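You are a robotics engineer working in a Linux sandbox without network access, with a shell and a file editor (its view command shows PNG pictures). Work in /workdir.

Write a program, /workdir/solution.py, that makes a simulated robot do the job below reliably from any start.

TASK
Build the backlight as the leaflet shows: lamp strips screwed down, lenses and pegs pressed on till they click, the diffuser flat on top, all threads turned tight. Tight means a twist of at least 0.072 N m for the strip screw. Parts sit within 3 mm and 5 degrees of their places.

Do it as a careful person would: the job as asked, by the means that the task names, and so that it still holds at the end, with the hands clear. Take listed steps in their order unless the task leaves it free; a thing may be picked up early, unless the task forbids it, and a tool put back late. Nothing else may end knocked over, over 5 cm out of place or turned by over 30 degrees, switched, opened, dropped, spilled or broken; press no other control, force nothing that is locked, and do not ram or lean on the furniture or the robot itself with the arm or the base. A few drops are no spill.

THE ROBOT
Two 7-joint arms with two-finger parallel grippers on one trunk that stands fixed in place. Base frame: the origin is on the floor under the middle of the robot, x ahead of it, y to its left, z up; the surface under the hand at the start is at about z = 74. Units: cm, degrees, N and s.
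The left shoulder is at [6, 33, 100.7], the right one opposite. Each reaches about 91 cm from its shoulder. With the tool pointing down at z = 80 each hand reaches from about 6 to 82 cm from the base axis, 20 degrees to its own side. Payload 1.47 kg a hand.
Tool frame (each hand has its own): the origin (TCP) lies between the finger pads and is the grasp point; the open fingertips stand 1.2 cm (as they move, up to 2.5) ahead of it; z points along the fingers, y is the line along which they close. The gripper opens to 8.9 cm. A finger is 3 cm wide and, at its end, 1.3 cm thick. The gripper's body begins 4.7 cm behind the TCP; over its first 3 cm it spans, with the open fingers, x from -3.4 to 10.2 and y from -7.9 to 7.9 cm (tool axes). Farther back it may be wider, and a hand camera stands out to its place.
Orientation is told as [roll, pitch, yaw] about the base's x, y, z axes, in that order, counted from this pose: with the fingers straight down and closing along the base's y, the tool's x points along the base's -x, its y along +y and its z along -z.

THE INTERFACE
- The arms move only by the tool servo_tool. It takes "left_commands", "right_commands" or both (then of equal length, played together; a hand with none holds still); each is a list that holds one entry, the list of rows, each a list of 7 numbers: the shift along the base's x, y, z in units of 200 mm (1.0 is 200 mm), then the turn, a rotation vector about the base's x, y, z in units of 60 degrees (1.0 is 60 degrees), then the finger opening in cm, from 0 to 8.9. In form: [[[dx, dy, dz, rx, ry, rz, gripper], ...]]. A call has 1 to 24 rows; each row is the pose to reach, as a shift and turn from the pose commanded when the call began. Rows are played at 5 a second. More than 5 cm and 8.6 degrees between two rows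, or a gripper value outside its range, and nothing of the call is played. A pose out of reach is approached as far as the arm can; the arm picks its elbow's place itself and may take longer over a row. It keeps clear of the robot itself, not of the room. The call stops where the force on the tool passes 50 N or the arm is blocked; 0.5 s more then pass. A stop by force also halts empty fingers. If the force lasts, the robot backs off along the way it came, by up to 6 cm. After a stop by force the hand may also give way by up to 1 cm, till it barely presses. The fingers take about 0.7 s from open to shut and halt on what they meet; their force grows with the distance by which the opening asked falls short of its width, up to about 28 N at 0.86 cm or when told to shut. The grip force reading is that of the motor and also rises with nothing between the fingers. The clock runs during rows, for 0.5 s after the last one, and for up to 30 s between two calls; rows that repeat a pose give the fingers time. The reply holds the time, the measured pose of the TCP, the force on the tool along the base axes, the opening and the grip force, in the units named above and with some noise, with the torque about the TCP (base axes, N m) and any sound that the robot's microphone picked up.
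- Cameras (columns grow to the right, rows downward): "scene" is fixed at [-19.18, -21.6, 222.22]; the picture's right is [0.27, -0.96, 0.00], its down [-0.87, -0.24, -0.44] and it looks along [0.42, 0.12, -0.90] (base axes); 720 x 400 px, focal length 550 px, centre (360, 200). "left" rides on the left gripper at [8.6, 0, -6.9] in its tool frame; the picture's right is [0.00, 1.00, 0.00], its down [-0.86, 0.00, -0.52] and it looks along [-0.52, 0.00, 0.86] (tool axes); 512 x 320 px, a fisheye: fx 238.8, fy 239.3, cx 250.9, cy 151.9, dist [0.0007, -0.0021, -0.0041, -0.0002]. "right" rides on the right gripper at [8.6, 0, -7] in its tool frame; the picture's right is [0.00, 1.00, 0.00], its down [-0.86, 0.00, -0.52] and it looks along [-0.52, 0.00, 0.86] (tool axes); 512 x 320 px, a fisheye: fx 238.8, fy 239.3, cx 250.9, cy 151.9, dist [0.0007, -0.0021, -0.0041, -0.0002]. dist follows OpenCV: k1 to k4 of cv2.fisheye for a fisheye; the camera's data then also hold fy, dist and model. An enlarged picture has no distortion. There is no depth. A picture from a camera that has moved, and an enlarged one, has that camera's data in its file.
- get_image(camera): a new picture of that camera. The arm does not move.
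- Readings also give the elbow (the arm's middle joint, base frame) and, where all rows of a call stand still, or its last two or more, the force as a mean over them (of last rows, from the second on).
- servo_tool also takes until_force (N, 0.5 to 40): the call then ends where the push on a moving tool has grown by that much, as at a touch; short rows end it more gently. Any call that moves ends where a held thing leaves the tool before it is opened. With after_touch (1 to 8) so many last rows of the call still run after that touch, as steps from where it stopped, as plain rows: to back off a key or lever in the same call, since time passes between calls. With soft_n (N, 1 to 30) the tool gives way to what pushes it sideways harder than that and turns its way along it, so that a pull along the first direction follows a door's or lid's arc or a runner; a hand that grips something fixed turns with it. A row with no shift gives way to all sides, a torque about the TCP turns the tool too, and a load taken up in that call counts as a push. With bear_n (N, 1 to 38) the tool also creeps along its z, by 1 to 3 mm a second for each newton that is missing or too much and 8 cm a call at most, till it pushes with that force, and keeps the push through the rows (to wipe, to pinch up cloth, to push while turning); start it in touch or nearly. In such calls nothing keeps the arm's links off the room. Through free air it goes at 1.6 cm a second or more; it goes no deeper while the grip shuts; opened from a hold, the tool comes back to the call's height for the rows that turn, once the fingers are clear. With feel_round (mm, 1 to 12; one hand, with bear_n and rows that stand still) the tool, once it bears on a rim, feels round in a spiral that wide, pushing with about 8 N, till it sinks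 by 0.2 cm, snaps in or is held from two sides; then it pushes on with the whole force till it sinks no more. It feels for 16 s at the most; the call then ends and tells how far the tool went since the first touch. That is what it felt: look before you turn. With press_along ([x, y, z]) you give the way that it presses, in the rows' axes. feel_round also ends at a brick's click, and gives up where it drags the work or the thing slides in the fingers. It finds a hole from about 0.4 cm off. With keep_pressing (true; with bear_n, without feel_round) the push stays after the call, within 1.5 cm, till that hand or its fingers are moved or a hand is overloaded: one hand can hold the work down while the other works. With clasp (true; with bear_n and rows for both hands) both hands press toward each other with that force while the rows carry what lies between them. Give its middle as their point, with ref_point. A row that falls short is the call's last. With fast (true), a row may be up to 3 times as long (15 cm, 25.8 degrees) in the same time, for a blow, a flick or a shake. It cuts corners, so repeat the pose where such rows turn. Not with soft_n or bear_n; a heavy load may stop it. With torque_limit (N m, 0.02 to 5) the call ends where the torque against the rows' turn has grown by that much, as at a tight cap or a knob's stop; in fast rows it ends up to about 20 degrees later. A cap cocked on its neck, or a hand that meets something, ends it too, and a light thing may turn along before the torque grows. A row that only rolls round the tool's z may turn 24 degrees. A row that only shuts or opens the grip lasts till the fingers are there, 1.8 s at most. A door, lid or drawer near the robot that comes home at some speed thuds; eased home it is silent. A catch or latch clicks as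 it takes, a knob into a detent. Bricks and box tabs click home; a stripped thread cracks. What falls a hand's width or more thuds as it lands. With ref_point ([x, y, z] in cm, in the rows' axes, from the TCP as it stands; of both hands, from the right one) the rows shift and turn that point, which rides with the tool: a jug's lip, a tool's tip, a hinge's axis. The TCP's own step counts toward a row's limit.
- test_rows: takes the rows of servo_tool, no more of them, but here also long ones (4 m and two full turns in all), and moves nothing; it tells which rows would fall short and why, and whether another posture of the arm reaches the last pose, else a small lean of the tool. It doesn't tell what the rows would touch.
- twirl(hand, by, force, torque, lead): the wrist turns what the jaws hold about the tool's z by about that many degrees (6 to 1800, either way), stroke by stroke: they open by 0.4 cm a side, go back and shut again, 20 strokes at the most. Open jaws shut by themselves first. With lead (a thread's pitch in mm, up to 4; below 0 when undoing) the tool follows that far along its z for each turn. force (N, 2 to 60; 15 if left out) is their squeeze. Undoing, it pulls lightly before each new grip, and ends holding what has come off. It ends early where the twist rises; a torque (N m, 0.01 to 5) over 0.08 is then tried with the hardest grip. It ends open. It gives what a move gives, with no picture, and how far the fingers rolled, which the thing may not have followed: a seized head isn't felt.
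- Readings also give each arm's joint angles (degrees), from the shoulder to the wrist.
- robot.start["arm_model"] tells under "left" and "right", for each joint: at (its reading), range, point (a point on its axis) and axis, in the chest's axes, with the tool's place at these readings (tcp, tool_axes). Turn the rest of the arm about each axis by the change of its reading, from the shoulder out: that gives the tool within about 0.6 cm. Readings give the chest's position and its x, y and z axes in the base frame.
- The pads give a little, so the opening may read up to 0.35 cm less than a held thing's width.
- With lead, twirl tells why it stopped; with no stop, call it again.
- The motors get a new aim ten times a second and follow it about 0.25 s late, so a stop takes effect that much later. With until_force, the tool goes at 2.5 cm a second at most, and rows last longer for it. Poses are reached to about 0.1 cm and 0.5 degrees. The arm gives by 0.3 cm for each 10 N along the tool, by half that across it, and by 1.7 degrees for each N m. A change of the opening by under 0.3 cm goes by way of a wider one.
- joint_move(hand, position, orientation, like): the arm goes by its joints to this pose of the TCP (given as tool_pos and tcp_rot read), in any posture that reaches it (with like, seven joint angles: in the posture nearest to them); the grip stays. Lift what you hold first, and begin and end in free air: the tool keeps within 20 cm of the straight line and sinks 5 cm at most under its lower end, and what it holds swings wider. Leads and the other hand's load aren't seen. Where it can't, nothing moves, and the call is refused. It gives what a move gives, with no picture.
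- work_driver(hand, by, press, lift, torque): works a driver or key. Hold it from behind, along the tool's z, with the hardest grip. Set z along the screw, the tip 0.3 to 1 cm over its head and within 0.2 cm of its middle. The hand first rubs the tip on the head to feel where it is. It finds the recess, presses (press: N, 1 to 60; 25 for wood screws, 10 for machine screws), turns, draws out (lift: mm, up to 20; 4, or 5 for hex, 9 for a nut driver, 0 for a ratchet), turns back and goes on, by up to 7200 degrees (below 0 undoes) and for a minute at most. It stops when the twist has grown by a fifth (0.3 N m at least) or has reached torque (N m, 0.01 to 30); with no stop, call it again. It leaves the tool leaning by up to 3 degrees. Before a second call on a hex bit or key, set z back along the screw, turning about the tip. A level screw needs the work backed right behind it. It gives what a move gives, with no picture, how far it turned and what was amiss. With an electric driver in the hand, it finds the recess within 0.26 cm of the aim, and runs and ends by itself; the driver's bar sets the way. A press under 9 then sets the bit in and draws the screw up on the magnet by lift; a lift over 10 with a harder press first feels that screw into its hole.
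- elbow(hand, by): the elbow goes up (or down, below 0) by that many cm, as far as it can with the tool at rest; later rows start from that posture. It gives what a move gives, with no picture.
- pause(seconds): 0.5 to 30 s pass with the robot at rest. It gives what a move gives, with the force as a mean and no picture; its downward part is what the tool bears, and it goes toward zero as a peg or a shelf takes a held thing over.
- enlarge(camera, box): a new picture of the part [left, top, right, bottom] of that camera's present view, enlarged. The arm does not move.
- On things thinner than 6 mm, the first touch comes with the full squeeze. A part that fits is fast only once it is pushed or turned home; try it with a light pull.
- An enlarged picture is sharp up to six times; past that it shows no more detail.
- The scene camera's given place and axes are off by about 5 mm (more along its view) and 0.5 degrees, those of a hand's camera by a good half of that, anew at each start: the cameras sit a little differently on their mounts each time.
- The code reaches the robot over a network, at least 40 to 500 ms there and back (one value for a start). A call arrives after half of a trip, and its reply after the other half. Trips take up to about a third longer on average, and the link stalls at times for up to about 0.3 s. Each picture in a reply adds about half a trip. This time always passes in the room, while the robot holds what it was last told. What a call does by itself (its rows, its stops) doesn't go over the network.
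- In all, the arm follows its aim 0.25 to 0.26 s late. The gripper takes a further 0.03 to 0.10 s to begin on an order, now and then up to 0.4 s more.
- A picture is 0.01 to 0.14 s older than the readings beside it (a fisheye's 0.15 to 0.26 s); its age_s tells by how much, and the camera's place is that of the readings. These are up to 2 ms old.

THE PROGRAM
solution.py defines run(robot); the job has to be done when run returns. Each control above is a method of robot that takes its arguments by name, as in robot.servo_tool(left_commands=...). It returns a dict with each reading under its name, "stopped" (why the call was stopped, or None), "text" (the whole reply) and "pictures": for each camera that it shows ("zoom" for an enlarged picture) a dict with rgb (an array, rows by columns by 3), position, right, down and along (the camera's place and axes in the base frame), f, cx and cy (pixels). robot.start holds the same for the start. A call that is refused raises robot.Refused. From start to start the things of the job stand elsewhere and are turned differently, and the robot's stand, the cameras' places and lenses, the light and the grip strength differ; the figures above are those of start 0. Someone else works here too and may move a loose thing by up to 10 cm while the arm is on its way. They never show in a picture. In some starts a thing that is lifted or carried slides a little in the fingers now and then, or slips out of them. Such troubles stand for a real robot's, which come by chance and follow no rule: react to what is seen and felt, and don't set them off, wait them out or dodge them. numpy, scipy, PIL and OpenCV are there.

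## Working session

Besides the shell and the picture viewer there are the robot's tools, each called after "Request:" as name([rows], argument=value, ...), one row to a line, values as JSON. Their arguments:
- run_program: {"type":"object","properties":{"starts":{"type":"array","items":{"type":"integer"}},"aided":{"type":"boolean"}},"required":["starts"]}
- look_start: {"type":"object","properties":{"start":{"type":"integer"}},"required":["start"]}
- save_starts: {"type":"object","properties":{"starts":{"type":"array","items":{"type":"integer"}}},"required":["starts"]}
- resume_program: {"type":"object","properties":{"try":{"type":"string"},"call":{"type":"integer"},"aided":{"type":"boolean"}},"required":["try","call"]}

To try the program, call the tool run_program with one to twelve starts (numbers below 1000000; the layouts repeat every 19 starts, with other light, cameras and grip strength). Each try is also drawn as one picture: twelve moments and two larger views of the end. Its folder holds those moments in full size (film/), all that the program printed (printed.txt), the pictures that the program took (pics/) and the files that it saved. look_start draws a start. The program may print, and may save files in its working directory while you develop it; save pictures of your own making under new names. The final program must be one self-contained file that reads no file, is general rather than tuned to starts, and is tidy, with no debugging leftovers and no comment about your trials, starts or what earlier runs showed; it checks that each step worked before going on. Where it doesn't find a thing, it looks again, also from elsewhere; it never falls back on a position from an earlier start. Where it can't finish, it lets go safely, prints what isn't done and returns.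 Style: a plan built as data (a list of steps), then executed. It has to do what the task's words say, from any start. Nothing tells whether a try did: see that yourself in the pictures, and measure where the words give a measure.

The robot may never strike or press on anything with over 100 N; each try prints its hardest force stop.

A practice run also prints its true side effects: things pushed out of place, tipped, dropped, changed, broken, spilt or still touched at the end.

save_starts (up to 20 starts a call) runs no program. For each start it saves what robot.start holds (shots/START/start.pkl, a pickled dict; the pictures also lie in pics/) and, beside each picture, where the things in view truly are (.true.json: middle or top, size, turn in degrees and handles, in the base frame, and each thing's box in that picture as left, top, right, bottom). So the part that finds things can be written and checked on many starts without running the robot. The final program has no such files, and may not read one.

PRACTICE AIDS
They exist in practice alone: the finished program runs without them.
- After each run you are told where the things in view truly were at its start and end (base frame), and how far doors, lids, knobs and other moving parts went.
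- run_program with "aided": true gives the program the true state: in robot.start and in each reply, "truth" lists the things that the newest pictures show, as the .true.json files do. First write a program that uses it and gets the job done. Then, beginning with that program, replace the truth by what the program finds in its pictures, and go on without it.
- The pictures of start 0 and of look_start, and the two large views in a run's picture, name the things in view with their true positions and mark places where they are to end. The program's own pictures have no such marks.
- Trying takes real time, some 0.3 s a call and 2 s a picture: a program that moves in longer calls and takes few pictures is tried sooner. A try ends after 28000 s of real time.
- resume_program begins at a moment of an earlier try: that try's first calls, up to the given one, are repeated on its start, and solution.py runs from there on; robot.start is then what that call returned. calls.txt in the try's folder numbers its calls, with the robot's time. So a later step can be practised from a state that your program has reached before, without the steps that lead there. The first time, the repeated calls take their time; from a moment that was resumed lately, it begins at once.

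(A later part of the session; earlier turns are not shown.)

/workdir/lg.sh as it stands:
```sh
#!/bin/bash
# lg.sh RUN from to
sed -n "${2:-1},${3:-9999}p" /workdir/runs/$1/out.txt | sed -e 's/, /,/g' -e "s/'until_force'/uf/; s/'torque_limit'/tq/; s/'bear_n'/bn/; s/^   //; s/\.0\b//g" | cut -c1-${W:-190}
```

Request:
run_program(starts=[16,10,4,9,1,6,15,18], aided=true)

```text
start 16: the program ran to its end; ended at 989 s after 396 calls; force stops 0; side effects: bl driver is still touched; picture: runs/031_start16/film.png
truly, at the start (base frame, cm): backlight pan middle [44.1, -20.7, 76.0], turned -92.0 degrees; diffuser plate middle [44.9, -53.5, 77.1], turned -179.0 degrees; lamp strip middle [44.8, 20.7, 76.1], turned 0.0 degrees; lamp strip middle [44.8, 17.3, 76.1], turned 0.0 degrees; lamp lens middle [34.9, 7.8, 74.8], turned 34.0 degrees; lamp lens middle [45.5, 24.0, 74.4], turned 92.0 degrees; lamp lens middle [53.3, 23.9, 74.4], turned 62.0 degrees; lamp lens middle [34.8, 13.3, 74.8], turned -5.0 degrees; lamp lens middle [27.4, -4.9, 74.4], turned -101.0 degrees; lamp lens middle [63.2, -12.3, 74.4], turned -146.0 degrees; lamp lens middle [59.3, -13.8, 74.4], turned -81.0 degrees; lamp lens middle [32.5, 24.5, 74.4], turned 60.0 degrees; support peg middle [29.7, 13.1, 75.8], turned -10.0 degrees; support peg middle [39.0, 10.9, 75.8], turned -21.0 degrees; support peg middle [62.7, 12.1, 75.4], turned 152.0 degrees; support peg middle [27.2, 17.6, 75.4], turned 145.0 degrees
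truly, at the end (base frame, cm): backlight pan middle [44.1, -20.9, 76.0], turned -92.0 degrees; diffuser plate middle [44.9, -53.5, 77.1], turned -179.0 degrees; lamp strip middle [48.6, -21.0, 75.4], turned -92.0 degrees; lamp strip middle [44.8, 17.3, 76.1], turned 0.0 degrees; strip screw middle [65.7, 8.8, 74.9], turned -152.0 degrees; strip screw middle [48.6, -21.0, 75.3], turned -170.0 degrees; lamp lens middle [34.9, 7.8, 74.8], turned 34.0 degrees; lamp lens middle [45.5, 24.0, 74.4], turned 92.0 degrees; lamp lens middle [53.3, 23.9, 74.4], turned 62.0 degrees; lamp lens middle [34.8, 13.3, 74.8], turned -5.0 degrees; lamp lens middle [27.4, -4.9, 74.4], turned -101.0 degrees; lamp lens middle [63.2, -12.3, 74.4], turned -146.0 degrees; lamp lens middle [59.3, -13.8, 74.4], turned -81.0 degrees; lamp lens middle [32.5, 24.5, 74.4], turned 60.0 degrees; support peg middle [29.7, 13.1, 75.8], turned -10.0 degrees; support peg middle [39.0, 10.9, 75.8], turned -21.0 degrees
put the screwdriver back: the fingers did not shut on the thing as they should
while recovering: the fingers did not shut on the thing as they should
put the screwdriver back: the fingers did not shut on the thing as they should
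while recovering: the fingers did not shut on the thing as they should
put the screwdriver back: the fingers did not shut on the thing as they should
while recovering: the fingers did not shut on the thing as they should
Not done: put the screwdriver back

start 10: the program ran to its end; ended at 371 s after 226 calls; force stops 0; side effects: none; picture: runs/031_start10/film.png
truly, at the start (base frame, cm): backlight pan middle [38.2, -25.2, 76.0], turned -91.0 degrees; diffuser plate middle [42.4, -58.5, 77.1], turned 175.0 degrees; lamp strip middle [44.8, 15.7, 76.1], turned 0.0 degrees; lamp strip middle [44.8, 12.3, 76.1], turned 0.0 degrees; strip screw middle [43.2, 7.1, 74.9], turned -149.0 degrees; lamp lens middle [27.4, 15.1, 74.4], turned 75.0 degrees; lamp lens middle [57.6, 19.4, 74.4], turned 42.0 degrees; lamp lens middle [34.9, 21.1, 74.4], turned -131.0 degrees; lamp lens middle [61.6, -21.8, 74.4], turned -168.0 degrees; lamp lens middle [27.8, 11.2, 74.4], turned -21.0 degrees; lamp lens middle [53.4, 21.2, 74.4], turned 98.0 degrees; lamp lens middle [44.7, 20.1, 74.4], turned 172.0 degrees; lamp lens middle [61.9, -30.8, 74.4], turned 80.0 degrees; support peg middle [54.8, -15.1, 75.4], turned 143.0 degrees; support peg middle [62.3, 0.3, 74.6], turned 89.0 degrees; support peg middle [29.9, 20.8, 75.4], turned 44.0 degrees
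truly, at the end (base frame, cm): backlight pan middle [38.2, -25.3, 76.0], turned -92.0 degrees; diffuser plate middle [42.4, -58.5, 77.1], turned 175.0 degrees; lamp strip middle [42.7, -25.4, 75.4], turned -92.0 degrees; lamp strip middle [44.8, 12.3, 76.1], turned 0.0 degrees; strip screw middle [43.2, 7.1, 74.9], turned -149.0 degrees; lamp lens middle [27.4, 15.1, 74.4], turned 75.0 degrees; lamp lens middle [57.6, 19.4, 74.4], turned 42.0 degrees; lamp lens middle [34.9, 21.1, 74.4], turned -131.0 degrees; lamp lens middle [61.6, -21.8, 74.4], turned -168.0 degrees; lamp lens middle [27.8, 11.2, 74.4], turned -21.0 degrees; lamp lens middle [53.4, 21.2, 74.4], turned 98.0 degrees; lamp lens middle [44.7, 20.1, 74.4], turned 172.0 degrees; lamp lens middle [61.9, -30.8, 74.4], turned 80.0 degrees; support peg middle [54.8, -15.1, 75.4], turned 143.0 degrees; support peg middle [62.3, 0.3, 74.6], turned 89.0 degrees; support peg middle [29.9, 20.8, 75.4], turned 44.0 degrees

start 4: the program ran to its end; ended at 1277 s after 422 calls; force stops 0; side effects: bl driver is still touched; picture: runs/031_start4/film.png
truly, at the start (base frame, cm): backlight pan middle [42.3, -6.0, 76.0], turned -90.0 degrees; diffuser plate middle [45.0, -39.0, 77.1], turned -180.0 degrees; lamp strip middle [44.8, 35.7, 76.1], turned 0.0 degrees; lamp strip middle [44.8, 32.3, 76.1], turned 0.0 degrees; lamp lens middle [57.6, 30.3, 74.8], turned 156.0 degrees; lamp lens middle [27.9, 3.4, 74.4], turned 29.0 degrees; lamp lens middle [43.6, 23.0, 74.8], turned 2.0 degrees; lamp lens middle [35.8, 27.7, 74.8], turned 19.0 degrees; lamp lens middle [59.5, 5.4, 74.4], turned -29.0 degrees; lamp lens middle [43.8, 27.1, 74.8], turned 162.0 degrees; lamp lens middle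 [40.3, 23.5, 74.8], turned 90.0 degrees; lamp lens middle [41.2, 40.8, 74.4], turned -108.0 degrees; support peg middle [60.0, 15.4, 76.2], turned -9.0 degrees; support peg middle [62.8, 29.3, 75.4], turned 51.0 degrees; support peg middle [30.4, 16.8, 75.8], turned 127.0 degrees; support peg middle [56.9, 9.4, 75.4], turned 91.0 degrees
truly, at the end (base frame, cm): backlight pan middle [42.3, -6.0, 76.0], turned -90.0 degrees; diffuser plate middle [45.0, -39.0, 77.1], turned -180.0 degrees; lamp strip middle [46.8, -6.1, 75.4], turned -90.0 degrees; lamp strip middle [44.8, 32.2, 76.1], turned 0.0 degrees; strip screw middle [46.8, -6.0, 75.3], turned 109.0 degrees; lamp lens middle [57.6, 30.3, 74.8], turned 156.0 degrees; lamp lens middle [27.9, 3.4, 74.4], turned 29.0 degrees; lamp lens middle [43.6, 23.0, 74.8], turned 2.0 degrees; lamp lens middle [35.8, 27.7, 74.8], turned 19.0 degrees; lamp lens middle [59.5, 5.4, 74.4], turned -29.0 degrees; lamp lens middle [43.8, 27.1, 74.8], turned 162.0 degrees; lamp lens middle [40.3, 23.5, 74.8], turned 90.0 degrees; lamp lens middle [41.2, 40.8, 74.4], turned -108.0 degrees; support peg middle [60.0, 15.4, 76.2], turned -9.0 degrees; support peg middle [62.8, 29.3, 75.4], turned 51.0 degrees; support peg middle [30.4, 16.7, 75.8], turned 127.0 degrees
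turn a screw tight: the right arm is held up
while recovering: the hands met
turn a screw tight: the right hand lost what it held
turn a screw tight: it does not get tight
while recovering: the fingers did not shut on the thing as they should
Not done: turn a screw tight
Not done: put the screwdriver back

start 9: the program ran to its end; ended at 856 s after 376 calls; force stops 0; side effects: bl driver is still touched; picture: runs/031_start9/film.png
truly, at the start (base frame, cm): backlight pan middle [46.4, -15.3, 76.0], turned -90.0 degrees; diffuser plate middle [46.9, -48.9, 77.1], turned 177.0 degrees; lamp strip middle [49.8, 25.7, 76.1], turned 0.0 degrees; lamp strip middle [49.8, 22.3, 76.1], turned 0.0 degrees; lamp lens middle [37.1, 11.0, 74.8], turned 107.0 degrees; lamp lens middle [62.7, -14.7, 74.4], turned -155.0 degrees; lamp lens middle [48.9, 19.9, 74.8], turned 110.0 degrees; lamp lens middle [39.9, 30.1, 74.4], turned 3.0 degrees; lamp lens middle [32.4, 0.0, 74.4], turned -23.0 degrees; lamp lens middle [32.2, 13.0, 74.4], turned -35.0 degrees; lamp lens middle [37.4, 20.1, 74.8], turned -18.0 degrees; lamp lens middle [50.1, 29.6, 74.4], turned 140.0 degrees; support peg middle [63.0, 6.9, 75.8], turned -18.0 degrees; support peg middle [58.4, 29.5, 75.4], turned 34.0 degrees; support peg middle [65.7, 5.7, 76.2], turned 89.0 degrees; support peg middle [61.1, -8.6, 75.4], turned 102.0 degrees
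truly, at the end (base frame, cm): backlight pan middle [46.6, -15.4, 76.0], turned -90.0 degrees; diffuser plate middle [46.9, -48.9, 77.1], turned 177.0 degrees; lamp strip middle [51.2, -15.4, 75.4], turned -90.0 degrees; lamp strip middle [49.8, 22.2, 76.1], turned 0.0 degrees; strip screw middle [50.5, 15.6, 74.9], turned 169.0 degrees; strip screw middle [51.1, -15.3, 75.3], turned 35.0 degrees; lamp lens middle [37.1, 11.1, 74.8], turned 107.0 degrees; lamp lens middle [62.7, -14.7, 74.4], turned -155.0 degrees; lamp lens middle [48.9, 20.0, 74.8], turned 110.0 degrees; lamp lens middle [39.9, 30.1, 74.4], turned 3.0 degrees; lamp lens middle [32.4, 0.0, 74.4], turned -23.0 degrees; lamp lens middle [32.2, 13.0, 74.4], turned -35.0 degrees; lamp lens middle [37.4, 20.2, 74.8], turned -18.0 degrees; lamp lens middle [50.1, 29.6, 74.4], turned 140.0 degrees; support peg middle [63.1, 6.0, 75.4], turned -9.0 degrees; support peg middle [65.7, 5.8, 76.2], turned 88.0 degrees
turn a screw tight: it does not get tight
while recovering: the fingers did not shut on the thing as they should
turn a screw tight: it does not get tight
while recovering: the fingers did not shut on the thing as they should
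CRASH

start 1: the program ran to its end; ended at 199 s after 102 calls; force stops 0; side effects: bl lens5 is still touched; picture: runs/031_start1/film.png
truly, at the start (base frame, cm): backlight pan middle [39.3, -5.4, 76.0], turned -92.0 degrees; diffuser plate middle [42.7, -38.1, 77.1], turned -177.0 degrees; lamp strip middle [44.8, 35.7, 76.1], turned 0.0 degrees; lamp strip middle [44.8, 32.3, 76.1], turned 0.0 degrees; strip screw middle [56.2, 0.3, 74.5], turned -38.0 degrees; lamp lens middle [42.9, 28.9, 74.8], turned 131.0 degrees; lamp lens middle [57.9, 6.5, 74.4], turned 131.0 degrees; lamp lens middle [50.9, 41.0, 74.4], turned -19.0 degrees; lamp lens middle [56.9, 11.2, 74.4], turned -135.0 degrees; lamp lens middle [61.8, 30.5, 74.4], turned -32.0 degrees; lamp lens middle [27.5, 34.0, 74.4], turned -130.0 degrees; lamp lens middle [62.8, 26.0, 74.4], turned -67.0 degrees; lamp lens middle [57.8, 39.6, 74.4], turned 11.0 degrees; support peg middle [46.3, 41.0, 75.4], turned -58.0 degrees; support peg middle [32.0, 39.7, 75.4], turned 138.0 degrees; support peg middle [42.4, 24.2, 75.8], turned 96.0 degrees
truly, at the end (base frame, cm): backlight pan middle [39.3, -5.4, 76.0], turned -92.0 degrees; diffuser plate middle [42.7, -38.1, 77.1], turned -177.0 degrees; lamp strip middle [44.8, 35.7, 76.1], turned 0.0 degrees; lamp strip middle [44.8, 32.3, 76.1], turned 0.0 degrees; lamp lens middle [39.1, 1.5, 75.3], turned 127.0 degrees; lamp lens middle [57.9, 6.5, 74.4], turned 131.0 degrees; lamp lens middle [50.9, 41.0, 74.4], turned -19.0 degrees; lamp lens middle [56.9, 11.2, 74.4], turned -135.0 degrees; lamp lens middle [61.8, 30.5, 74.4], turned -32.0 degrees; lamp lens middle [29.1, -54.2, 98.3], turned 9.0 degrees; lamp lens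 middle [62.8, 26.0, 74.4], turned -67.0 degrees; lamp lens middle [57.8, 39.6, 74.4], turned 11.0 degrees; support peg middle [46.3, 41.0, 75.4], turned -58.0 degrees; support peg middle [32.0, 39.7, 75.4], turned 138.0 degrees; support peg middle [42.4, 24.2, 75.8], turned 96.0 degrees; support peg middle [36.4, 28.8, 75.8], turned -125.0 degrees

start 6: the program ran to its end; ended at 316 s after 160 calls; force stops 0; side effects: bl lens4 is still touched; picture: runs/031_start6/film.png
truly, at the start (base frame, cm): backlight pan middle [47.3, -16.0, 76.0], turned -90.0 degrees; diffuser plate middle [47.5, -48.5, 77.1], turned 174.0 degrees; lamp strip middle [49.8, 25.7, 76.1], turned 0.0 degrees; lamp strip middle [49.8, 22.3, 76.1], turned 0.0 degrees; lamp lens middle [68.5, 9.5, 74.4], turned 134.0 degrees; lamp lens middle [49.5, 13.6, 74.8], turned -73.0 degrees; lamp lens middle [61.9, 1.7, 74.4], turned -124.0 degrees; lamp lens middle [66.2, -6.9, 74.4], turned 35.0 degrees; lamp lens middle [42.0, 13.9, 74.8], turned 67.0 degrees; lamp lens middle [40.0, 29.6, 74.4], turned -72.0 degrees; lamp lens middle [32.9, 1.0, 74.4], turned 17.0 degrees; lamp lens middle [35.1, 18.9, 74.8], turned 91.0 degrees; support peg middle [32.2, -3.5, 75.4], turned -112.0 degrees; support peg middle [65.6, -14.1, 75.4], turned 124.0 degrees; support peg middle [66.5, 15.2, 75.4], turned 124.0 degrees; support peg middle [65.7, -27.7, 75.4], turned 0.0 degrees
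truly, at the end (base frame, cm): backlight pan middle [47.3, -16.0, 76.0], turned -90.0 degrees; diffuser plate middle [47.5, -48.5, 77.1], turned 174.0 degrees; lamp strip middle [49.8, 25.7, 76.1], turned 0.0 degrees; lamp strip middle [49.8, 22.3, 76.1], turned 0.0 degrees; lamp lens middle [68.5, 9.5, 74.4], turned 134.0 degrees; lamp lens middle [49.5, 13.6, 74.8], turned -73.0 degrees; lamp lens middle [61.9, 1.7, 74.4], turned -124.0 degrees; lamp lens middle [66.2, -6.9, 74.4], turned 35.0 degrees; lamp lens middle [49.1, -24.0, 91.3], turned 80.0 degrees; lamp lens middle [40.0, 29.6, 74.4], turned -72.0 degrees; lamp lens middle [32.8, 0.7, 74.4], turned 19.0 degrees; lamp lens middle [35.1, 18.9, 74.8], turned 91.0 degrees; support peg middle [32.2, -3.5, 75.4], turned -112.0 degrees; support peg middle [65.6, -14.1, 75.4], turned 124.0 degrees; support peg middle [66.5, 15.2, 75.4], turned 124.0 degrees; support peg middle [65.7, -27.7, 75.4], turned 0.0 degrees

start 15: the program ran to its end; ended at 316 s after 162 calls; force stops 0; side effects: none; picture: runs/031_start15/film.png
truly, at the start (base frame, cm): backlight pan middle [41.2, -6.5, 76.0], turned -91.0 degrees; diffuser plate middle [45.0, -37.7, 77.1], turned 179.0 degrees; lamp strip middle [44.8, 35.7, 76.1], turned 0.0 degrees; lamp strip middle [44.8, 32.3, 76.1], turned 0.0 degrees; strip screw middle [61.1, -7.2, 74.5], turned 86.0 degrees; lamp lens middle [44.5, 27.7, 74.8], turned -35.0 degrees; lamp lens middle [59.0, 5.1, 74.4], turned -31.0 degrees; lamp lens middle [61.3, -1.4, 74.4], turned -128.0 degrees; lamp lens middle [27.3, 29.9, 74.4], turned -37.0 degrees; lamp lens middle [57.5, 11.1, 74.4], turned 12.0 degrees; lamp lens middle [27.4, 19.7, 74.4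], turned 84.0 degrees; lamp lens middle [47.2, 40.8, 74.4], turned -105.0 degrees; lamp lens middle [56.6, -0.1, 74.4], turned 127.0 degrees; support peg middle [62.1, 10.3, 75.4], turned -82.0 degrees; support peg middle [59.9, 22.1, 75.8], turned -117.0 degrees; support peg middle [27.3, 16.3, 75.4], turned -126.0 degrees
truly, at the end (base frame, cm): backlight pan middle [41.3, -6.2, 76.0], turned -91.0 degrees; diffuser plate middle [45.0, -37.7, 77.1], turned 179.0 degrees; lamp strip middle [45.8, -6.3, 75.4], turned -91.0 degrees; lamp strip middle [44.8, 32.2, 76.1], turned 0.0 degrees; strip screw middle [45.8, -6.2, 75.3], turned 157.0 degrees; lamp lens middle [44.5, 27.7, 74.8], turned -35.0 degrees; lamp lens middle [59.0, 5.1, 74.4], turned -31.0 degrees; lamp lens middle [61.3, -1.4, 74.4], turned -128.0 degrees; lamp lens middle [27.3, 29.9, 74.4], turned -37.0 degrees; lamp lens middle [57.8, 11.0, 74.4], turned 13.0 degrees; lamp lens middle [27.4, 19.7, 74.4], turned 84.0 degrees; lamp lens middle [47.2, 40.8, 74.4], turned -105.0 degrees; lamp lens middle [56.6, -0.1, 74.4], turned 127.0 degrees; support peg middle [62.1, 10.3, 75.4], turned -82.0 degrees; support peg middle [59.9, 22.1, 75.8], turned -117.0 degrees; support peg middle [27.3, 16.3, 75.4], turned -126.0 degrees

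start 18: the program ran to its end; ended at 1056 s after 439 calls; force stops 0; side effects: none; picture: runs/031_start18/film.png
truly, at the start (base frame, cm): backlight pan middle [42.3, -6.0, 76.0], turned -90.0 degrees; diffuser plate middle [44.1, -38.9, 77.1], turned 174.0 degrees; lamp strip middle [44.8, 35.7, 76.1], turned 0.0 degrees; lamp strip middle [44.8, 32.3, 76.1], turned 0.0 degrees; lamp lens middle [59.0, 8.9, 74.4], turned -143.0 degrees; lamp lens middle [27.7, 20.7, 74.4], turned 173.0 degrees; lamp lens middle [56.9, 3.5, 74.4], turned -151.0 degrees; lamp lens middle [31.1, 22.4, 74.8], turned -89.0 degrees; lamp lens middle [28.2, 8.1, 74.4], turned -73.0 degrees; lamp lens middle [33.7, 39.5, 74.4], turned 142.0 degrees; lamp lens middle [60.2, 13.1, 74.4], turned -8.0 degrees; lamp lens middle [28.4, 1.8, 74.4], turned -84.0 degrees; support peg middle [62.0, 22.8, 75.4], turned -149.0 degrees; support peg middle [58.3, -4.3, 75.4], turned 9.0 degrees; support peg middle [63.2, 16.4, 75.4], turned 96.0 degrees; support peg middle [62.3, 34.6, 75.4], turned -171.0 degrees
truly, at the end (base frame, cm): backlight pan middle [42.4, -6.1, 76.0], turned -90.0 degrees; diffuser plate middle [44.1, -38.9, 77.1], turned 174.0 degrees; lamp strip middle [44.8, 35.8, 76.1], turned 0.0 degrees; lamp strip middle [46.9, -6.1, 75.4], turned -90.0 degrees; strip screw middle [42.4, 2.6, 75.3], turned -168.0 degrees; strip screw middle [42.6, 1.5, 75.3], turned 162.0 degrees; lamp lens middle [59.0, 8.9, 74.4], turned -143.0 degrees; lamp lens middle [27.7, 20.7, 74.4], turned 173.0 degrees; lamp lens middle [56.9, 3.5, 74.4], turned -151.0 degrees; lamp lens middle [31.1, 22.4, 74.8], turned -89.0 degrees; lamp lens middle [28.2, 8.1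, 74.4], turned -73.0 degrees; lamp lens middle [33.7, 39.5, 74.4], turned 142.0 degrees; lamp lens middle [60.2, 13.1, 74.4], turned -8.0 degrees; lamp lens middle [28.4, 1.8, 74.4], turned -84.0 degrees; support peg middle [62.0, 22.8, 75.4], turned -149.0 degrees; support peg middle [58.3, -4.3, 75.4], turned 9.0 degrees
start a screw by hand: its thread does not catch
start a screw by hand: none could be taken upright
start a screw by hand: none could be taken upright
Not done: start a screw by hand
```

```bash
cd /workdir; for s in 16 10 4 9; do echo "=== $s"; grep -a "drive \|X \|aim\|MISHAP\|RECOVER\|grasp [23]\.\|Error" runs/031_start$s/out.txt | cut -c1-420 | head -34; done
```

```text
=== 16
   grasp 3.33 3.2 [-0.02, 0.0, 1.71]
   grasp 2.95 3.2 [0.01, 0.0, 5.7]
   aim [0.98, 0.19, 19.4] -0.5
   aim [2.1, 0.16, 18.9] -0.21
   drive 0.05 [46.17, -21.29, 94.61, 1.5, -0.8, 16.6] 2.95 the bit has found no recess 404.4 ['turned: 0.0', 'stopped: the bit has found no recess']
X screw [([48.7, -20.9, 75.3], -170.0, 0, 74.8)] [([44.2, -20.8, 76.0], -92.0)]
   aim [2.9, 0.12, 18.7] -0.01
   drive 0.05 [45.51, -22.39, 94.56, 1.3, -0.6, -108.8] 2.95 the twist has grown 480.3 ['turned: 4.0', 'stopped: the twist has grown']
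X screw [([48.7, -20.9, 75.3], -170.0, 0, 74.8)] [([44.2, -20.8, 76.0], -92.0)]
   aim [4.01, 0.22, 18.69] -0.03
   drive 0.08 [44.27, -22.14, 95.04, 1.7, -1.1, -131.7] 2.95 None 555.5 ['turned: 29.0']
X screw [([48.7, -20.9, 75.3], -170.0, 0, 74.8)] [([44.2, -20.8, 76.0], -92.0)]
   aim [4.69, 0.2, 18.66] -0.09
   drive 0.08 [43.73, -22.11, 94.31, 1.0, 0.5, -105.1] 2.95 the twist has grown 629.4 ['turned: 4.0', 'stopped: the twist has grown']
X screw [([48.7, -20.9, 75.3], -170.0, 0, 74.8)] [([44.2, -20.8, 76.0], -92.0)]
   aim [5.4, 0.12, 18.57] -0.13
   drive 0.16 [42.99, -22.32, 94.1, 0.2, 0.1, -117.1] 2.95 the bit has left its recess 700.9 ['turned: 27.0', 'stopped: the bit has left its recess']
X screw [([48.7, -20.9, 75.3], -170.0, 0, 74.8)] [([44.2, -20.8, 76.0], -92.0)]
   aim [6.06, 0.04, 18.44] -0.24
   drive 0.22 [42.67, -23.13, 93.61, 0.3, -0.7, -62.2] 3.03 the twist has grown 734.2 ['turned: 5.0', 'stopped: the twist has grown']
X screw [([48.6, -21.0, 75.3], -170.0, 0, 74.8)] [([44.1, -20.9, 76.0], -92.0)]
   aim [6.37, -0.02, 18.19] -0.11
   drive 0.3 [42.69, -23.71, 93.88, -0.2, -1.3, -53.4] 3.03 the bit has left its recess 758.6 ['turned: 52.0', 'stopped: the bit has left its recess']
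X screw [([48.6, -21.0, 75.3], -170.0, 0, 74.8)] [([44.1, -20.9, 76.0], -92.0)]
   aim [6.71, 0.01, 18.09] -0.21
   drive 0.45 [41.44, -24.58, 93.54, 0.8, -0.7, -108.6] 3.07 the bit has left its recess 785.5 ['turned: 118.0', 'stopped: the bit has left its recess']
X screw [([48.6, -21.0, 75.3], -170.0, 0, 74.8)] [([44.1, -20.9, 76.0], -92.0)]
!! MISHAP put the screwdriver back the fingers did not shut on the thing as they should
!! RECOVER the fingers did not shut on the thing as they should
!! MISHAP put the screwdriver back the fingers did not shut on the thing as they should
!! RECOVER the fingers did not shut on the thing as they should
!! MISHAP put the screwdriver back the fingers did not shut on the thing as they should
!! RECOVER the fingers did not shut on the thing as they should
=== 10
   grasp 3.31 3.2 [0.02, -0.0, 1.76]
   grasp 2.96 3.2 [0.09, 0.0, 5.71]
   aim [1.29, -0.09, 19.42] -0.58
   aim [0.43, 0.51, 18.85] 0.78
   aim [1.29, 0.4, 19.64] -0.99
X MISHAP the tip does not meet the screw's head
   aim [0.53, 0.48, 18.64] 0.98
   aim [1.46, 0.48, 19.63] -0.97
   aim [0.44, 0.47, 18.66] 0.98
X MISHAP the tip does not meet the screw's head
   grasp 3.3 3.2 [-0.06, -0.0, 1.85]
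=== 4
   grasp 3.32 3.2 [-0.03, -0.0, 1.85]
   grasp 2.96 3.2 [0.03, -0.0, 5.72]
   aim [1.48, -0.15, 19.41] -0.56
   aim [2.52, -0.17, 18.86] -0.19
   drive 0.12 [45.03, -7.86, 94.85, 0.3, -0.6, 101.8] 2.96 the bit has found no recess 429.7 ['turned: 0.0', 'stopped: the bit has found no recess']
X screw [([46.8, -6.1, 75.3], 109.0, 0, 74.8)] [([42.3, -6.1, 76.0], -90.0)]
   aim [3.44, -0.38, 18.67] 0.29
   drive 0.12 [43.99, -8.57, 95.29, 0.5, -0.5, -107.2] 2.96 None 500.9 ['turned: 31.0']
X screw [([46.8, -6.1, 75.3], 109.0, 0, 74.8)] [([42.3, -6.1, 76.0], -90.0)]
!! MISHAP turn a screw tight the right arm is held up
!! RECOVER the hands met
   aim [5.13, -0.31, 18.96] -0.08
   drive 0.12 [42.58, -9.21, 95.42, 0.3, -0.6, -28.8] 1.97 the held thing left the tool; the commanded pose is now the measured one 576.1 ['stopped: the held thing left the tool; the commanded pose is now the measured one', 'turned: 0.0']
!! MISHAP turn a screw tight the right hand lost what it held
   grasp 3.35 3.2 [-0.03, 0.0, 1.73]
   grasp 3.32 3.2 [-0.03, 0.0, 1.78]
   grasp 3.01 3.2 [0.0, -0.0, 5.69]
   aim [1.51, -0.37, 19.39] -0.5
   aim [2.45, -0.45, 18.89] -0.19
   drive 0.12 [44.83, -8.47, 94.58, 1.1, -0.7, -106.8] 2.95 the bit has left its recess 910.7 ['turned: 41.0', 'stopped: the bit has left its recess']
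X screw [([46.8, -6.1, 75.3], 109.0, 0, 74.8)] [([42.3, -6.1, 76.0], -90.0)]
   aim [3.5, -0.47, 18.69] -0.02
   drive 0.12 [43.68, -8.9, 94.94, 1.2, -1.4, -108.3] 2.95 None 981.5 ['turned: 51.0']
X screw [([46.8, -6.0, 75.3], 109.0, 0, 74.8)] [([42.3, -6.1, 76.0], -90.0)]
   aim [4.39, -0.5, 18.67] -0.04
   drive 0.12 [42.74, -9.66, 94.52, 0.9, -1.1, -111.4] 2.95 the bit has left its recess 1052.9 ['turned: 51.0', 'stopped: the bit has left its recess']
X screw [([46.8, -6.0, 75.3], 109.0, 0, 74.8)] [([42.3, -6.0, 76.0], -90.0)]
   aim [5.11, -0.58, 18.63] 0.33
   aim [5.81, -0.55, 18.95] -0.02
   drive 0.12 [41.76, -10.36, 94.77, 0.8, -0.9, -109.3] 2.93 the bit has left its recess 1142.7 ['turned: 49.0', 'stopped: the bit has left its recess']
X screw [([46.8, -6.0, 75.3], 109.0, 0, 74.8)] [([42.3, -6.0, 76.0], -90.0)]
   aim [6.27, -0.43, 18.94] -0.08
   drive 0.12 [42.42, -10.44, 94.55, 0.4, -1.1, 29.6] 2.93 the bit has left its recess 1202.1 ['turned: 27.0', 'stopped: the bit has left its recess']
X screw [([46.8, -6.0, 75.3], 109.0, 0, 74.8)] [([42.3, -6.0, 76.0], -90.0)]
=== 9
   grasp 3.27 3.2 [-0.03, 0.0, 1.79]
   grasp 2.98 3.2 [-0.05, -0.0, 5.66]
   aim [1.43, -0.21, 19.35] -0.73
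   aim [2.46, -0.07, 18.61] -0.02
   drive 0.12 [48.94, -16.4, 94.76, 0.8, -0.6, 186.5] 2.98 the bit has found no recess 338.3 ['turned: 0.0', 'stopped: the bit has found no recess']
X screw [([51.2, -15.3, 75.3], 35.0, 0, 74.8)] [([46.7, -15.3, 76.0], -90.0)]
   aim [3.33, 0.04, 18.6] 0.27
   drive 0.12 [48.21, -16.86, 95.23, 0.6, -0.9, -119.2] 2.98 None 414.3 ['turned: 31.0']
X screw [([51.2, -15.3, 75.3], 35.0, 0, 74.8)] [([46.7, -15.3, 76.0], -90.0)]
   aim [4.0, 0.25, 18.87] -0.06
   drive 0.12 [47.4, -16.42, 95.03, 0.6, -0.1, 90.2] 2.98 the bit has found no recess 473.4 ['turned: 0.0', 'stopped: the bit has found no recess']
X screw [([51.2, -15.3, 75.3], 35.0, 0, 74.8)] [([46.7, -15.3, 76.0], -90.0)]
   aim [4.58, 0.31, 18.81] 0.31
   aim [5.15, 0.48, 19.12] -0.01
   drive 0.12 [45.44, -17.02, 94.95, 0.5, -0.7, -123.0] 2.98 the bit has left its recess 548.8 ['turned: 51.0', 'stopped: the bit has left its recess']
X screw [([51.2, -15.3, 75.3], 35.0, 0, 74.8)] [([46.7, -15.3, 76.0], -90.0)]
   aim [5.79, 0.48, 19.11] -0.07
   drive 0.12 [46.14, -17.02, 94.74, -0.6, -1.0, 10.2] 2.98 the bit has left its recess 604.3 ['turned: 42.0', 'stopped: the bit has left its recess']
X screw [([51.2, -15.3, 75.3], 35.0, 0, 74.8)] [([46.7, -15.3, 76.0], -90.0)]
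!! MISHAP turn a screw tight it does not get tight
!! RECOVER the fingers did not shut on the thing as they should
   aim [6.28, 0.54, 19.03] -0.24
   drive 0.12 [45.42, -17.34, 94.12, -0.1, -0.4, -59.0] 2.98 the twist has grown 668.2 ['turned: 4.0', 'stopped: the twist has grown']
X screw [([51.2, -15.2, 75.3], 35.0, 0, 74.8)] [([46.7, -15.3, 76.0], -90.0)]
   aim [6.67, 0.65, 18.8] -0.13
   drive 0.12 [44.72, -17.29, 94.17, -1.1, -0.5, 34.4] 2.98 the twist has grown 717.6 ['turned: 5.0', 'stopped: the twist has grown']
X screw [([51.1, -15.3, 75.3], 35.0, 0, 74.8)] [([46.6, -15.4, 76.0], -90.0)]
   aim [7.0, 0.55, 18.67] -0.41
   aim [7.26, 0.52, 18.26] -0.01
   drive 0.12 [44.93, -17.6, 93.67, -1.6, -0.6, -2.1] 2.98 the twist has grown 754.1 ['turned: 5.0', 'stopped: the twist has grown']
X screw [([51.1, -15.3, 75.3], 35.0, 0, 74.8)] [([46.6, -15.4, 76.0], -90.0)]
   aim [7.57, 0.56, 18.24] -0.55
   aim [7.81, 0.56, 17.7] 0.04
   drive 0.12 [44.27, -17.94, 93.28, -0.8, 0.0, 16.7] 2.99 the twist has grown 791.7 ['turned: 0.0', 'stopped: the twist has grown']
```

```bash
cd /workdir && for s in 1 6; do echo "=== $s"; W=230 ./lg.sh 031_start$s | grep -av "scan\|settled\|seen\|true" | tail -n +6 | head -60; done
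```

```text
=== 1
calibrated left 21 [0.25,0.29,-0.04,0.05,0.22,0.11,-0.18,-0.49,-0.1] [0,0.02,0.02]
calibrated right 20 [0.37,-0.03,-0.19,0.04,-0.01,-0.33,0.05,0.05,0.06] [0,0.01,0.02]
locate MAT [15] [0.93] [44.76,26.56,74.02] y0 t0
-- done; call 36 t 80.1 rt 89
== exp ()
identify lens [24] [0.98] [27.57,34.07,74.64] y0 t0 TRUE [27.5,34] [74,74.9] -130 0
grasp right fit yaw 180 lean 0 at [-1.2,0,2.51] play 0.8 cost 0.45 crowd 0 refused 0
sight lens [25] [0.91] [27.33,34.07,74.64] y0 t0 d [-0.24,-0,0] TRUE [27.5,34] [74,74.9] -130 0
   fits [(0,0.95),(1,0.95),(180,0.67)]
hover lens [24,25] [0.98,0.92] [27.55,34.06,74.36] y0 t0 d [-0.01,-0.01,-0.28] TRUE [27.5,34] [74,74.9] -130 0
> r {uf: 4} [26.35,34.06,78.48,-0.3,0.1,179.9] F [1.2,0.1,-0.8] w 2.57 
> r {uf: 3} [26.31,34.1,76.85,-0.3,0.1,179.9] F [0.2,0,0.7] w 2.57 
grasp 1.78 1.76 [-1.24,-0,2.49]
> r {uf: 4.5} [26.32,34.05,79.91,-0.1,-0.4,179.9] F [0.3,0.1,-0.3] w 1.78 
X MISHAP the right arm fell short
-- done; call 58 t 117.7 rt 129
== exp ()
identify lens [26] [0.98] [42.93,28.91,75.04] y0 t0 TRUE [42.9,28.9] [74.4,75.3] 131 0
grasp left fit yaw 80 lean 0 at [0,0,2.42] play 0.8 cost 0 crowd 0 refused 0
sight lens [27] [0.92] [42.99,29.08,75.04] y0 t0 d [0.06,0.18,0] TRUE [42.9,28.9] [74.4,75.3] 131 0
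   fits [(0,0.96),(0,0.96),(180,0.76)]
hover lens [26,27] [0.98,0.94] [42.93,28.9,74.76] y0 t0 d [0,-0.01,-0.28] TRUE [42.9,28.9] [74.4,75.3] 131 0
> l {uf: 4} [42.96,28.94,78.7,-0.1,0.2,79.9] F [-0.2,0,0.2] w 2.58 
> l {uf: 3} [42.94,28.82,77.17,0.3,-0.2,80.3] F [0.3,0.8,0.2] w 2.58 
grasp 1.8 1.76 [0.05,-0,2.42]
> l {uf: 4.5} [42.92,28.93,80.15,-0.5,-0.1,80.3] F [0.4,-0.9,0.2] w 1.8 
> l {uf: 3} [39.53,3.13,79.03,0.5,-0.1,-42] F [0.8,-0.3,0.8] w 1.8 
> l {uf: 2} [39.54,3.07,77.69,0.5,-0.1,-42] F [0.2,-0.5,0.1] w 1.8 STOP
X righted [([39.6,3.1,75.3],9,0,74.9)]
-- done; call 76 t 153.4 rt 178
== exp ()
identify lens [29] [0.74] [39.46,3.1,75.24] y0 t0 TRUE [39.6,3.1] [74.9,75.8] 9 0
grasp left fit yaw -90 lean 0 at [-1.2,0,2.42] play 0.8 cost 0.36 crowd 0 refused 0
sight lens [30] [0.76] [39.58,3.03,75.24] y0 t0 d [0.12,-0.07,0] TRUE [39.6,3.1] [74.9,75.8] 9 0
   fits [(0,0.65),(15,0.69),(180,0.58)]
hover lens [29,30] [0.76,0.58] [39.48,3.05,75.24] y0 t0 d [0.02,-0.06,0] TRUE [39.6,3.1] [74.9,75.8] 9 0
> l {uf: 4} [39.42,1.87,79.16,-0.1,0,-90.1] F [-0.7,-0.7,-0.3] w 2.53 
> l {uf: 3} [39.54,1.91,77.71,-0.1,0,-89.6] F [-0.1,-0.4,0.3] w 2.53 
grasp 1.74 1.76 [-1.17,0,2.44]
> l {uf: 4.5} [39.5,1.88,80.63,0,0,-90] F [0.4,0.4,-0.4] w 1.74 
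> l {uf: 3} [39.5,1.21,78.47,0.6,-71.6,87.6] F [0.1,0.7,1] w 1.74 
> l {uf: 2} [39.48,1.25,77.73,0.6,-71.7,87.6] F [0.7,0.1,0] w 1.74 STOP
X toppled [([39.1,1.5,75.3],127,180,74.9)]
-- done; call 94 t 185.6 rt 223
== exp ()
X MISHAP the left arm fell short
-- done; call 95 t 187.1 rt 224
== exp ()
X MISHAP the left arm fell short
-- done; call 96 t 187.9 rt 225
== exp ()
X MISHAP the left arm fell short
-- done; call 97 t 188.7 rt 226
> l {uf: 5} [39.37,-1.71,78.94,0.7,-71.7,87.5] F [0,-0.1,-0.2] w 8.81 
=== 6
calibrated left 21 [0.25,0.21,-0.39,-0.01,0.01,-0.15,-0.15,0.15,0.17] [0.01,0.01,0.02]
calibrated right 21 [0.18,-0.23,-0.51,-0.04,0.42,-0.15,-0.08,-0.01,-0.04] [0.01,0.01,0.03]
locate MAT [15] [0.92] [49.7,16.58,74.02] y0 t0
-- done; call 34 t 77.8 rt 91
== exp ()
identify lens [20] [0.96] [32.86,1.07,74.64] y0 t0 TRUE [32.9,1] [74,74.9] 17 0
grasp right fit yaw 160 lean 0 at [0,0,2.51] play 0.8 cost 0.05 crowd 0 refused 0
sight lens [21] [0.84] [32.67,1.16,74.64] y0 t0 d [-0.2,0.09,0] TRUE [32.9,1] [74,74.9] 17 0
   fits [(0,0.92),(2,0.91),(180,0.73)]
hover lens [20,21] [0.95,0.88] [32.85,1.08,74.36] y0 t0 d [-0.02,0.01,-0.28] TRUE [32.9,1] [74,74.9] 17 0
> r {uf: 4} [32.82,1.19,78.23,-0.1,0,160] F [0.3,-0.3,0] w 2.57 
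> r {uf: 3} [32.86,1.03,76.96,-0.1,0,160.1] F [0.1,-0.3,0.8] w 2.57 
grasp 1.77 1.76 [0.03,0,2.6]
> r {uf: 4.5} [32.87,1.02,78.62,0.4,0,160.1] F [0,1.3,0.2] w 0.56 STOP stopped in row 3 (right hand): the held thing left the tool; the commanded pose is now the measured one
X MISHAP the right hand lost what it held
-- done; call 49 t 100.8 rt 118
== exp ()
identify lens [22] [0.97] [41.95,13.95,75.04] y0 t0 TRUE [42,13.9] [74.4,75.3] 67 0
grasp right fit yaw 110 lean 0 at [0,0,2.42] play 0.8 cost 0 crowd 0 refused 0
sight lens [23] [0.9] [41.84,14.13,75.04] y0 t0 d [-0.11,0.18,0] TRUE [42,13.9] [74.4,75.3] 67 0
   fits [(0,0.94),(2,0.93),(180,0.74)]
hover lens [22,23] [0.96,0.9] [41.92,13.96,74.76] y0 t0 d [-0.03,0.01,-0.28] TRUE [42,13.9] [74.4,75.3] 67 0
> r {uf: 4} [41.97,13.92,78.74,-0.2,0.2,110.1] F [0.2,-0.6,0.6] w 2.58 
> r {uf: 3} [41.8,14.05,77.13,-0.2,0.2,110.1] F [-0.8,-0.3,-0.2] w 2.58 
grasp 1.79 1.76 [-0.08,-0,2.42]
> r {uf: 4.5} [42,14,80.14,0.2,-0.1,110.1] F [0,0.1,0.5] w 1.79 
> r {uf: 3} [47.25,-7.51,79.09,-0.3,0,31.4] F [-0.4,-0.1,-0.4] w 1.79 
> r {uf: 2} [47.24,-7.34,77.69,-0.3,0,31.4] F [-0.2,-0.3,-0.3] w 1.79 STOP
X righted [([47.2,-7.4,75.3],-11,0,74.9)]
-- done; call 70 t 134.2 rt 154
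== exp ()
identify lens [25] [0.76] [46.93,-7.37,75.24] y0 t0 TRUE [47.2,-7.4] [74.9,75.8] -11 0
grasp right fit yaw 20 lean 0 at [-1.2,0,2.42] play 0.8 cost 0.36 crowd 0 refused 0
sight lens [26] [0.78] [47.09,-7.37,75.24] y0 t0 d [0.16,0,0] TRUE [47.2,-7.4] [74.9,75.8] -11 0
   fits [(0,0.74),(2,0.74),(180,0.51)]
hover lens [25,26] [0.81,0.74] [47.09,-7.35,75.24] y0 t0 d [0.17,0.02,0] TRUE [47.2,-7.4] [74.9,75.8] -11 0
> r {uf: 4} [48.14,-6.9,79.15,0.3,0.1,20.1] F [1.1,0,-0.3] w 2.55 
> r {uf: 3} [48.25,-6.9,77.66,-0,-0.1,19.9] F [0.2,-0.3,-0.4] w 2.55 
grasp 1.73 1.76 [-1.25,0,2.41]
> r {uf: 4.5} [48.36,-6.76,80.67,-0,-0.1,19.9] F [0,-0.9,-0.2] w 1.73 
> r {uf: 3} [47.06,-9.39,78.51,0.6,-72.1,89.4] F [-1.1,-0.3,-0.2] w 1.73 
> r {uf: 2} [47.11,-9.53,77.74,0.5,-72.1,89.4] F [-0.4,-0.5,-0.1] w 1.73 STOP
X toppled [([46.8,-8,75.8],-5,90,74.7)]
-- done; call 86 t 163 rt 188
== exp ()
identify lens [28] [0.87] [46.67,-7.83,75.78] y-95.2 t90 TRUE [46.8,-8] [74.7,76.8] -5 90
grasp right hand over yaw 84.82 lean 0 at [-1.61,-0,2.18] play 0.8 cost 0.89 crowd 0 refused 1
sight lens [29] [0.74] [46.7,-7.84,75.78] y-95.2 t90 d [0.03,-0.01,0] TRUE [46.8,-8] [74.7,76.8] -5 90
   fits [(90,0.8),(93,0.47)]
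hover lens [28,29] [0.84,0.75] [46.7,-7.84,75.79] y85.4 t90 d [0.03,-0.01,0] TRUE [46.8,-8] [74.7,76.8] -5 90
> r {uf: 4} [46.9,-6.31,79.48,-0.3,0.1,84.9] F [0.1,0.5,-0.2] w 2.54 
> r {uf: 3} [46.85,-6.13,77.95,0.2,0,84.9] F [-0.6,-0.6,-0.2] w 2.54 
grasp 1.68 1.76 [-1.59,-0,2.17]
> r {uf: 4.5} [46.86,-6.28,80.93,-0.3,0.1,84.9] F [-0.8,-0.1,0.2] w 1.68 
sight lens [30] [0.73] [47.15,-7.56,90.89] y89.6 t45 d [-0.07,-0.65,0] TRUE [47.2,-6.9] [90,92.3] -120 45
meeting [-0.46,-0.07,0.46]
> l {uf: 4} [47.06,-4.08,93.55,0.4,45.3,90.2] F [0.6,-0.1,-0.4] w 2.57 
> l {uf: 3} [47.19,-5.22,92.62,-0,45.4,90.2] F [-0.2,-0.2,-0.2] w 2.57 
grasp 1.81 1.76 [0.05,-0,2.42]
> l {uf: 3} [47.26,-7.41,79.06,0.3,0.1,-44.3] F [0.3,-0.7,-0.4] w 1.81 
```

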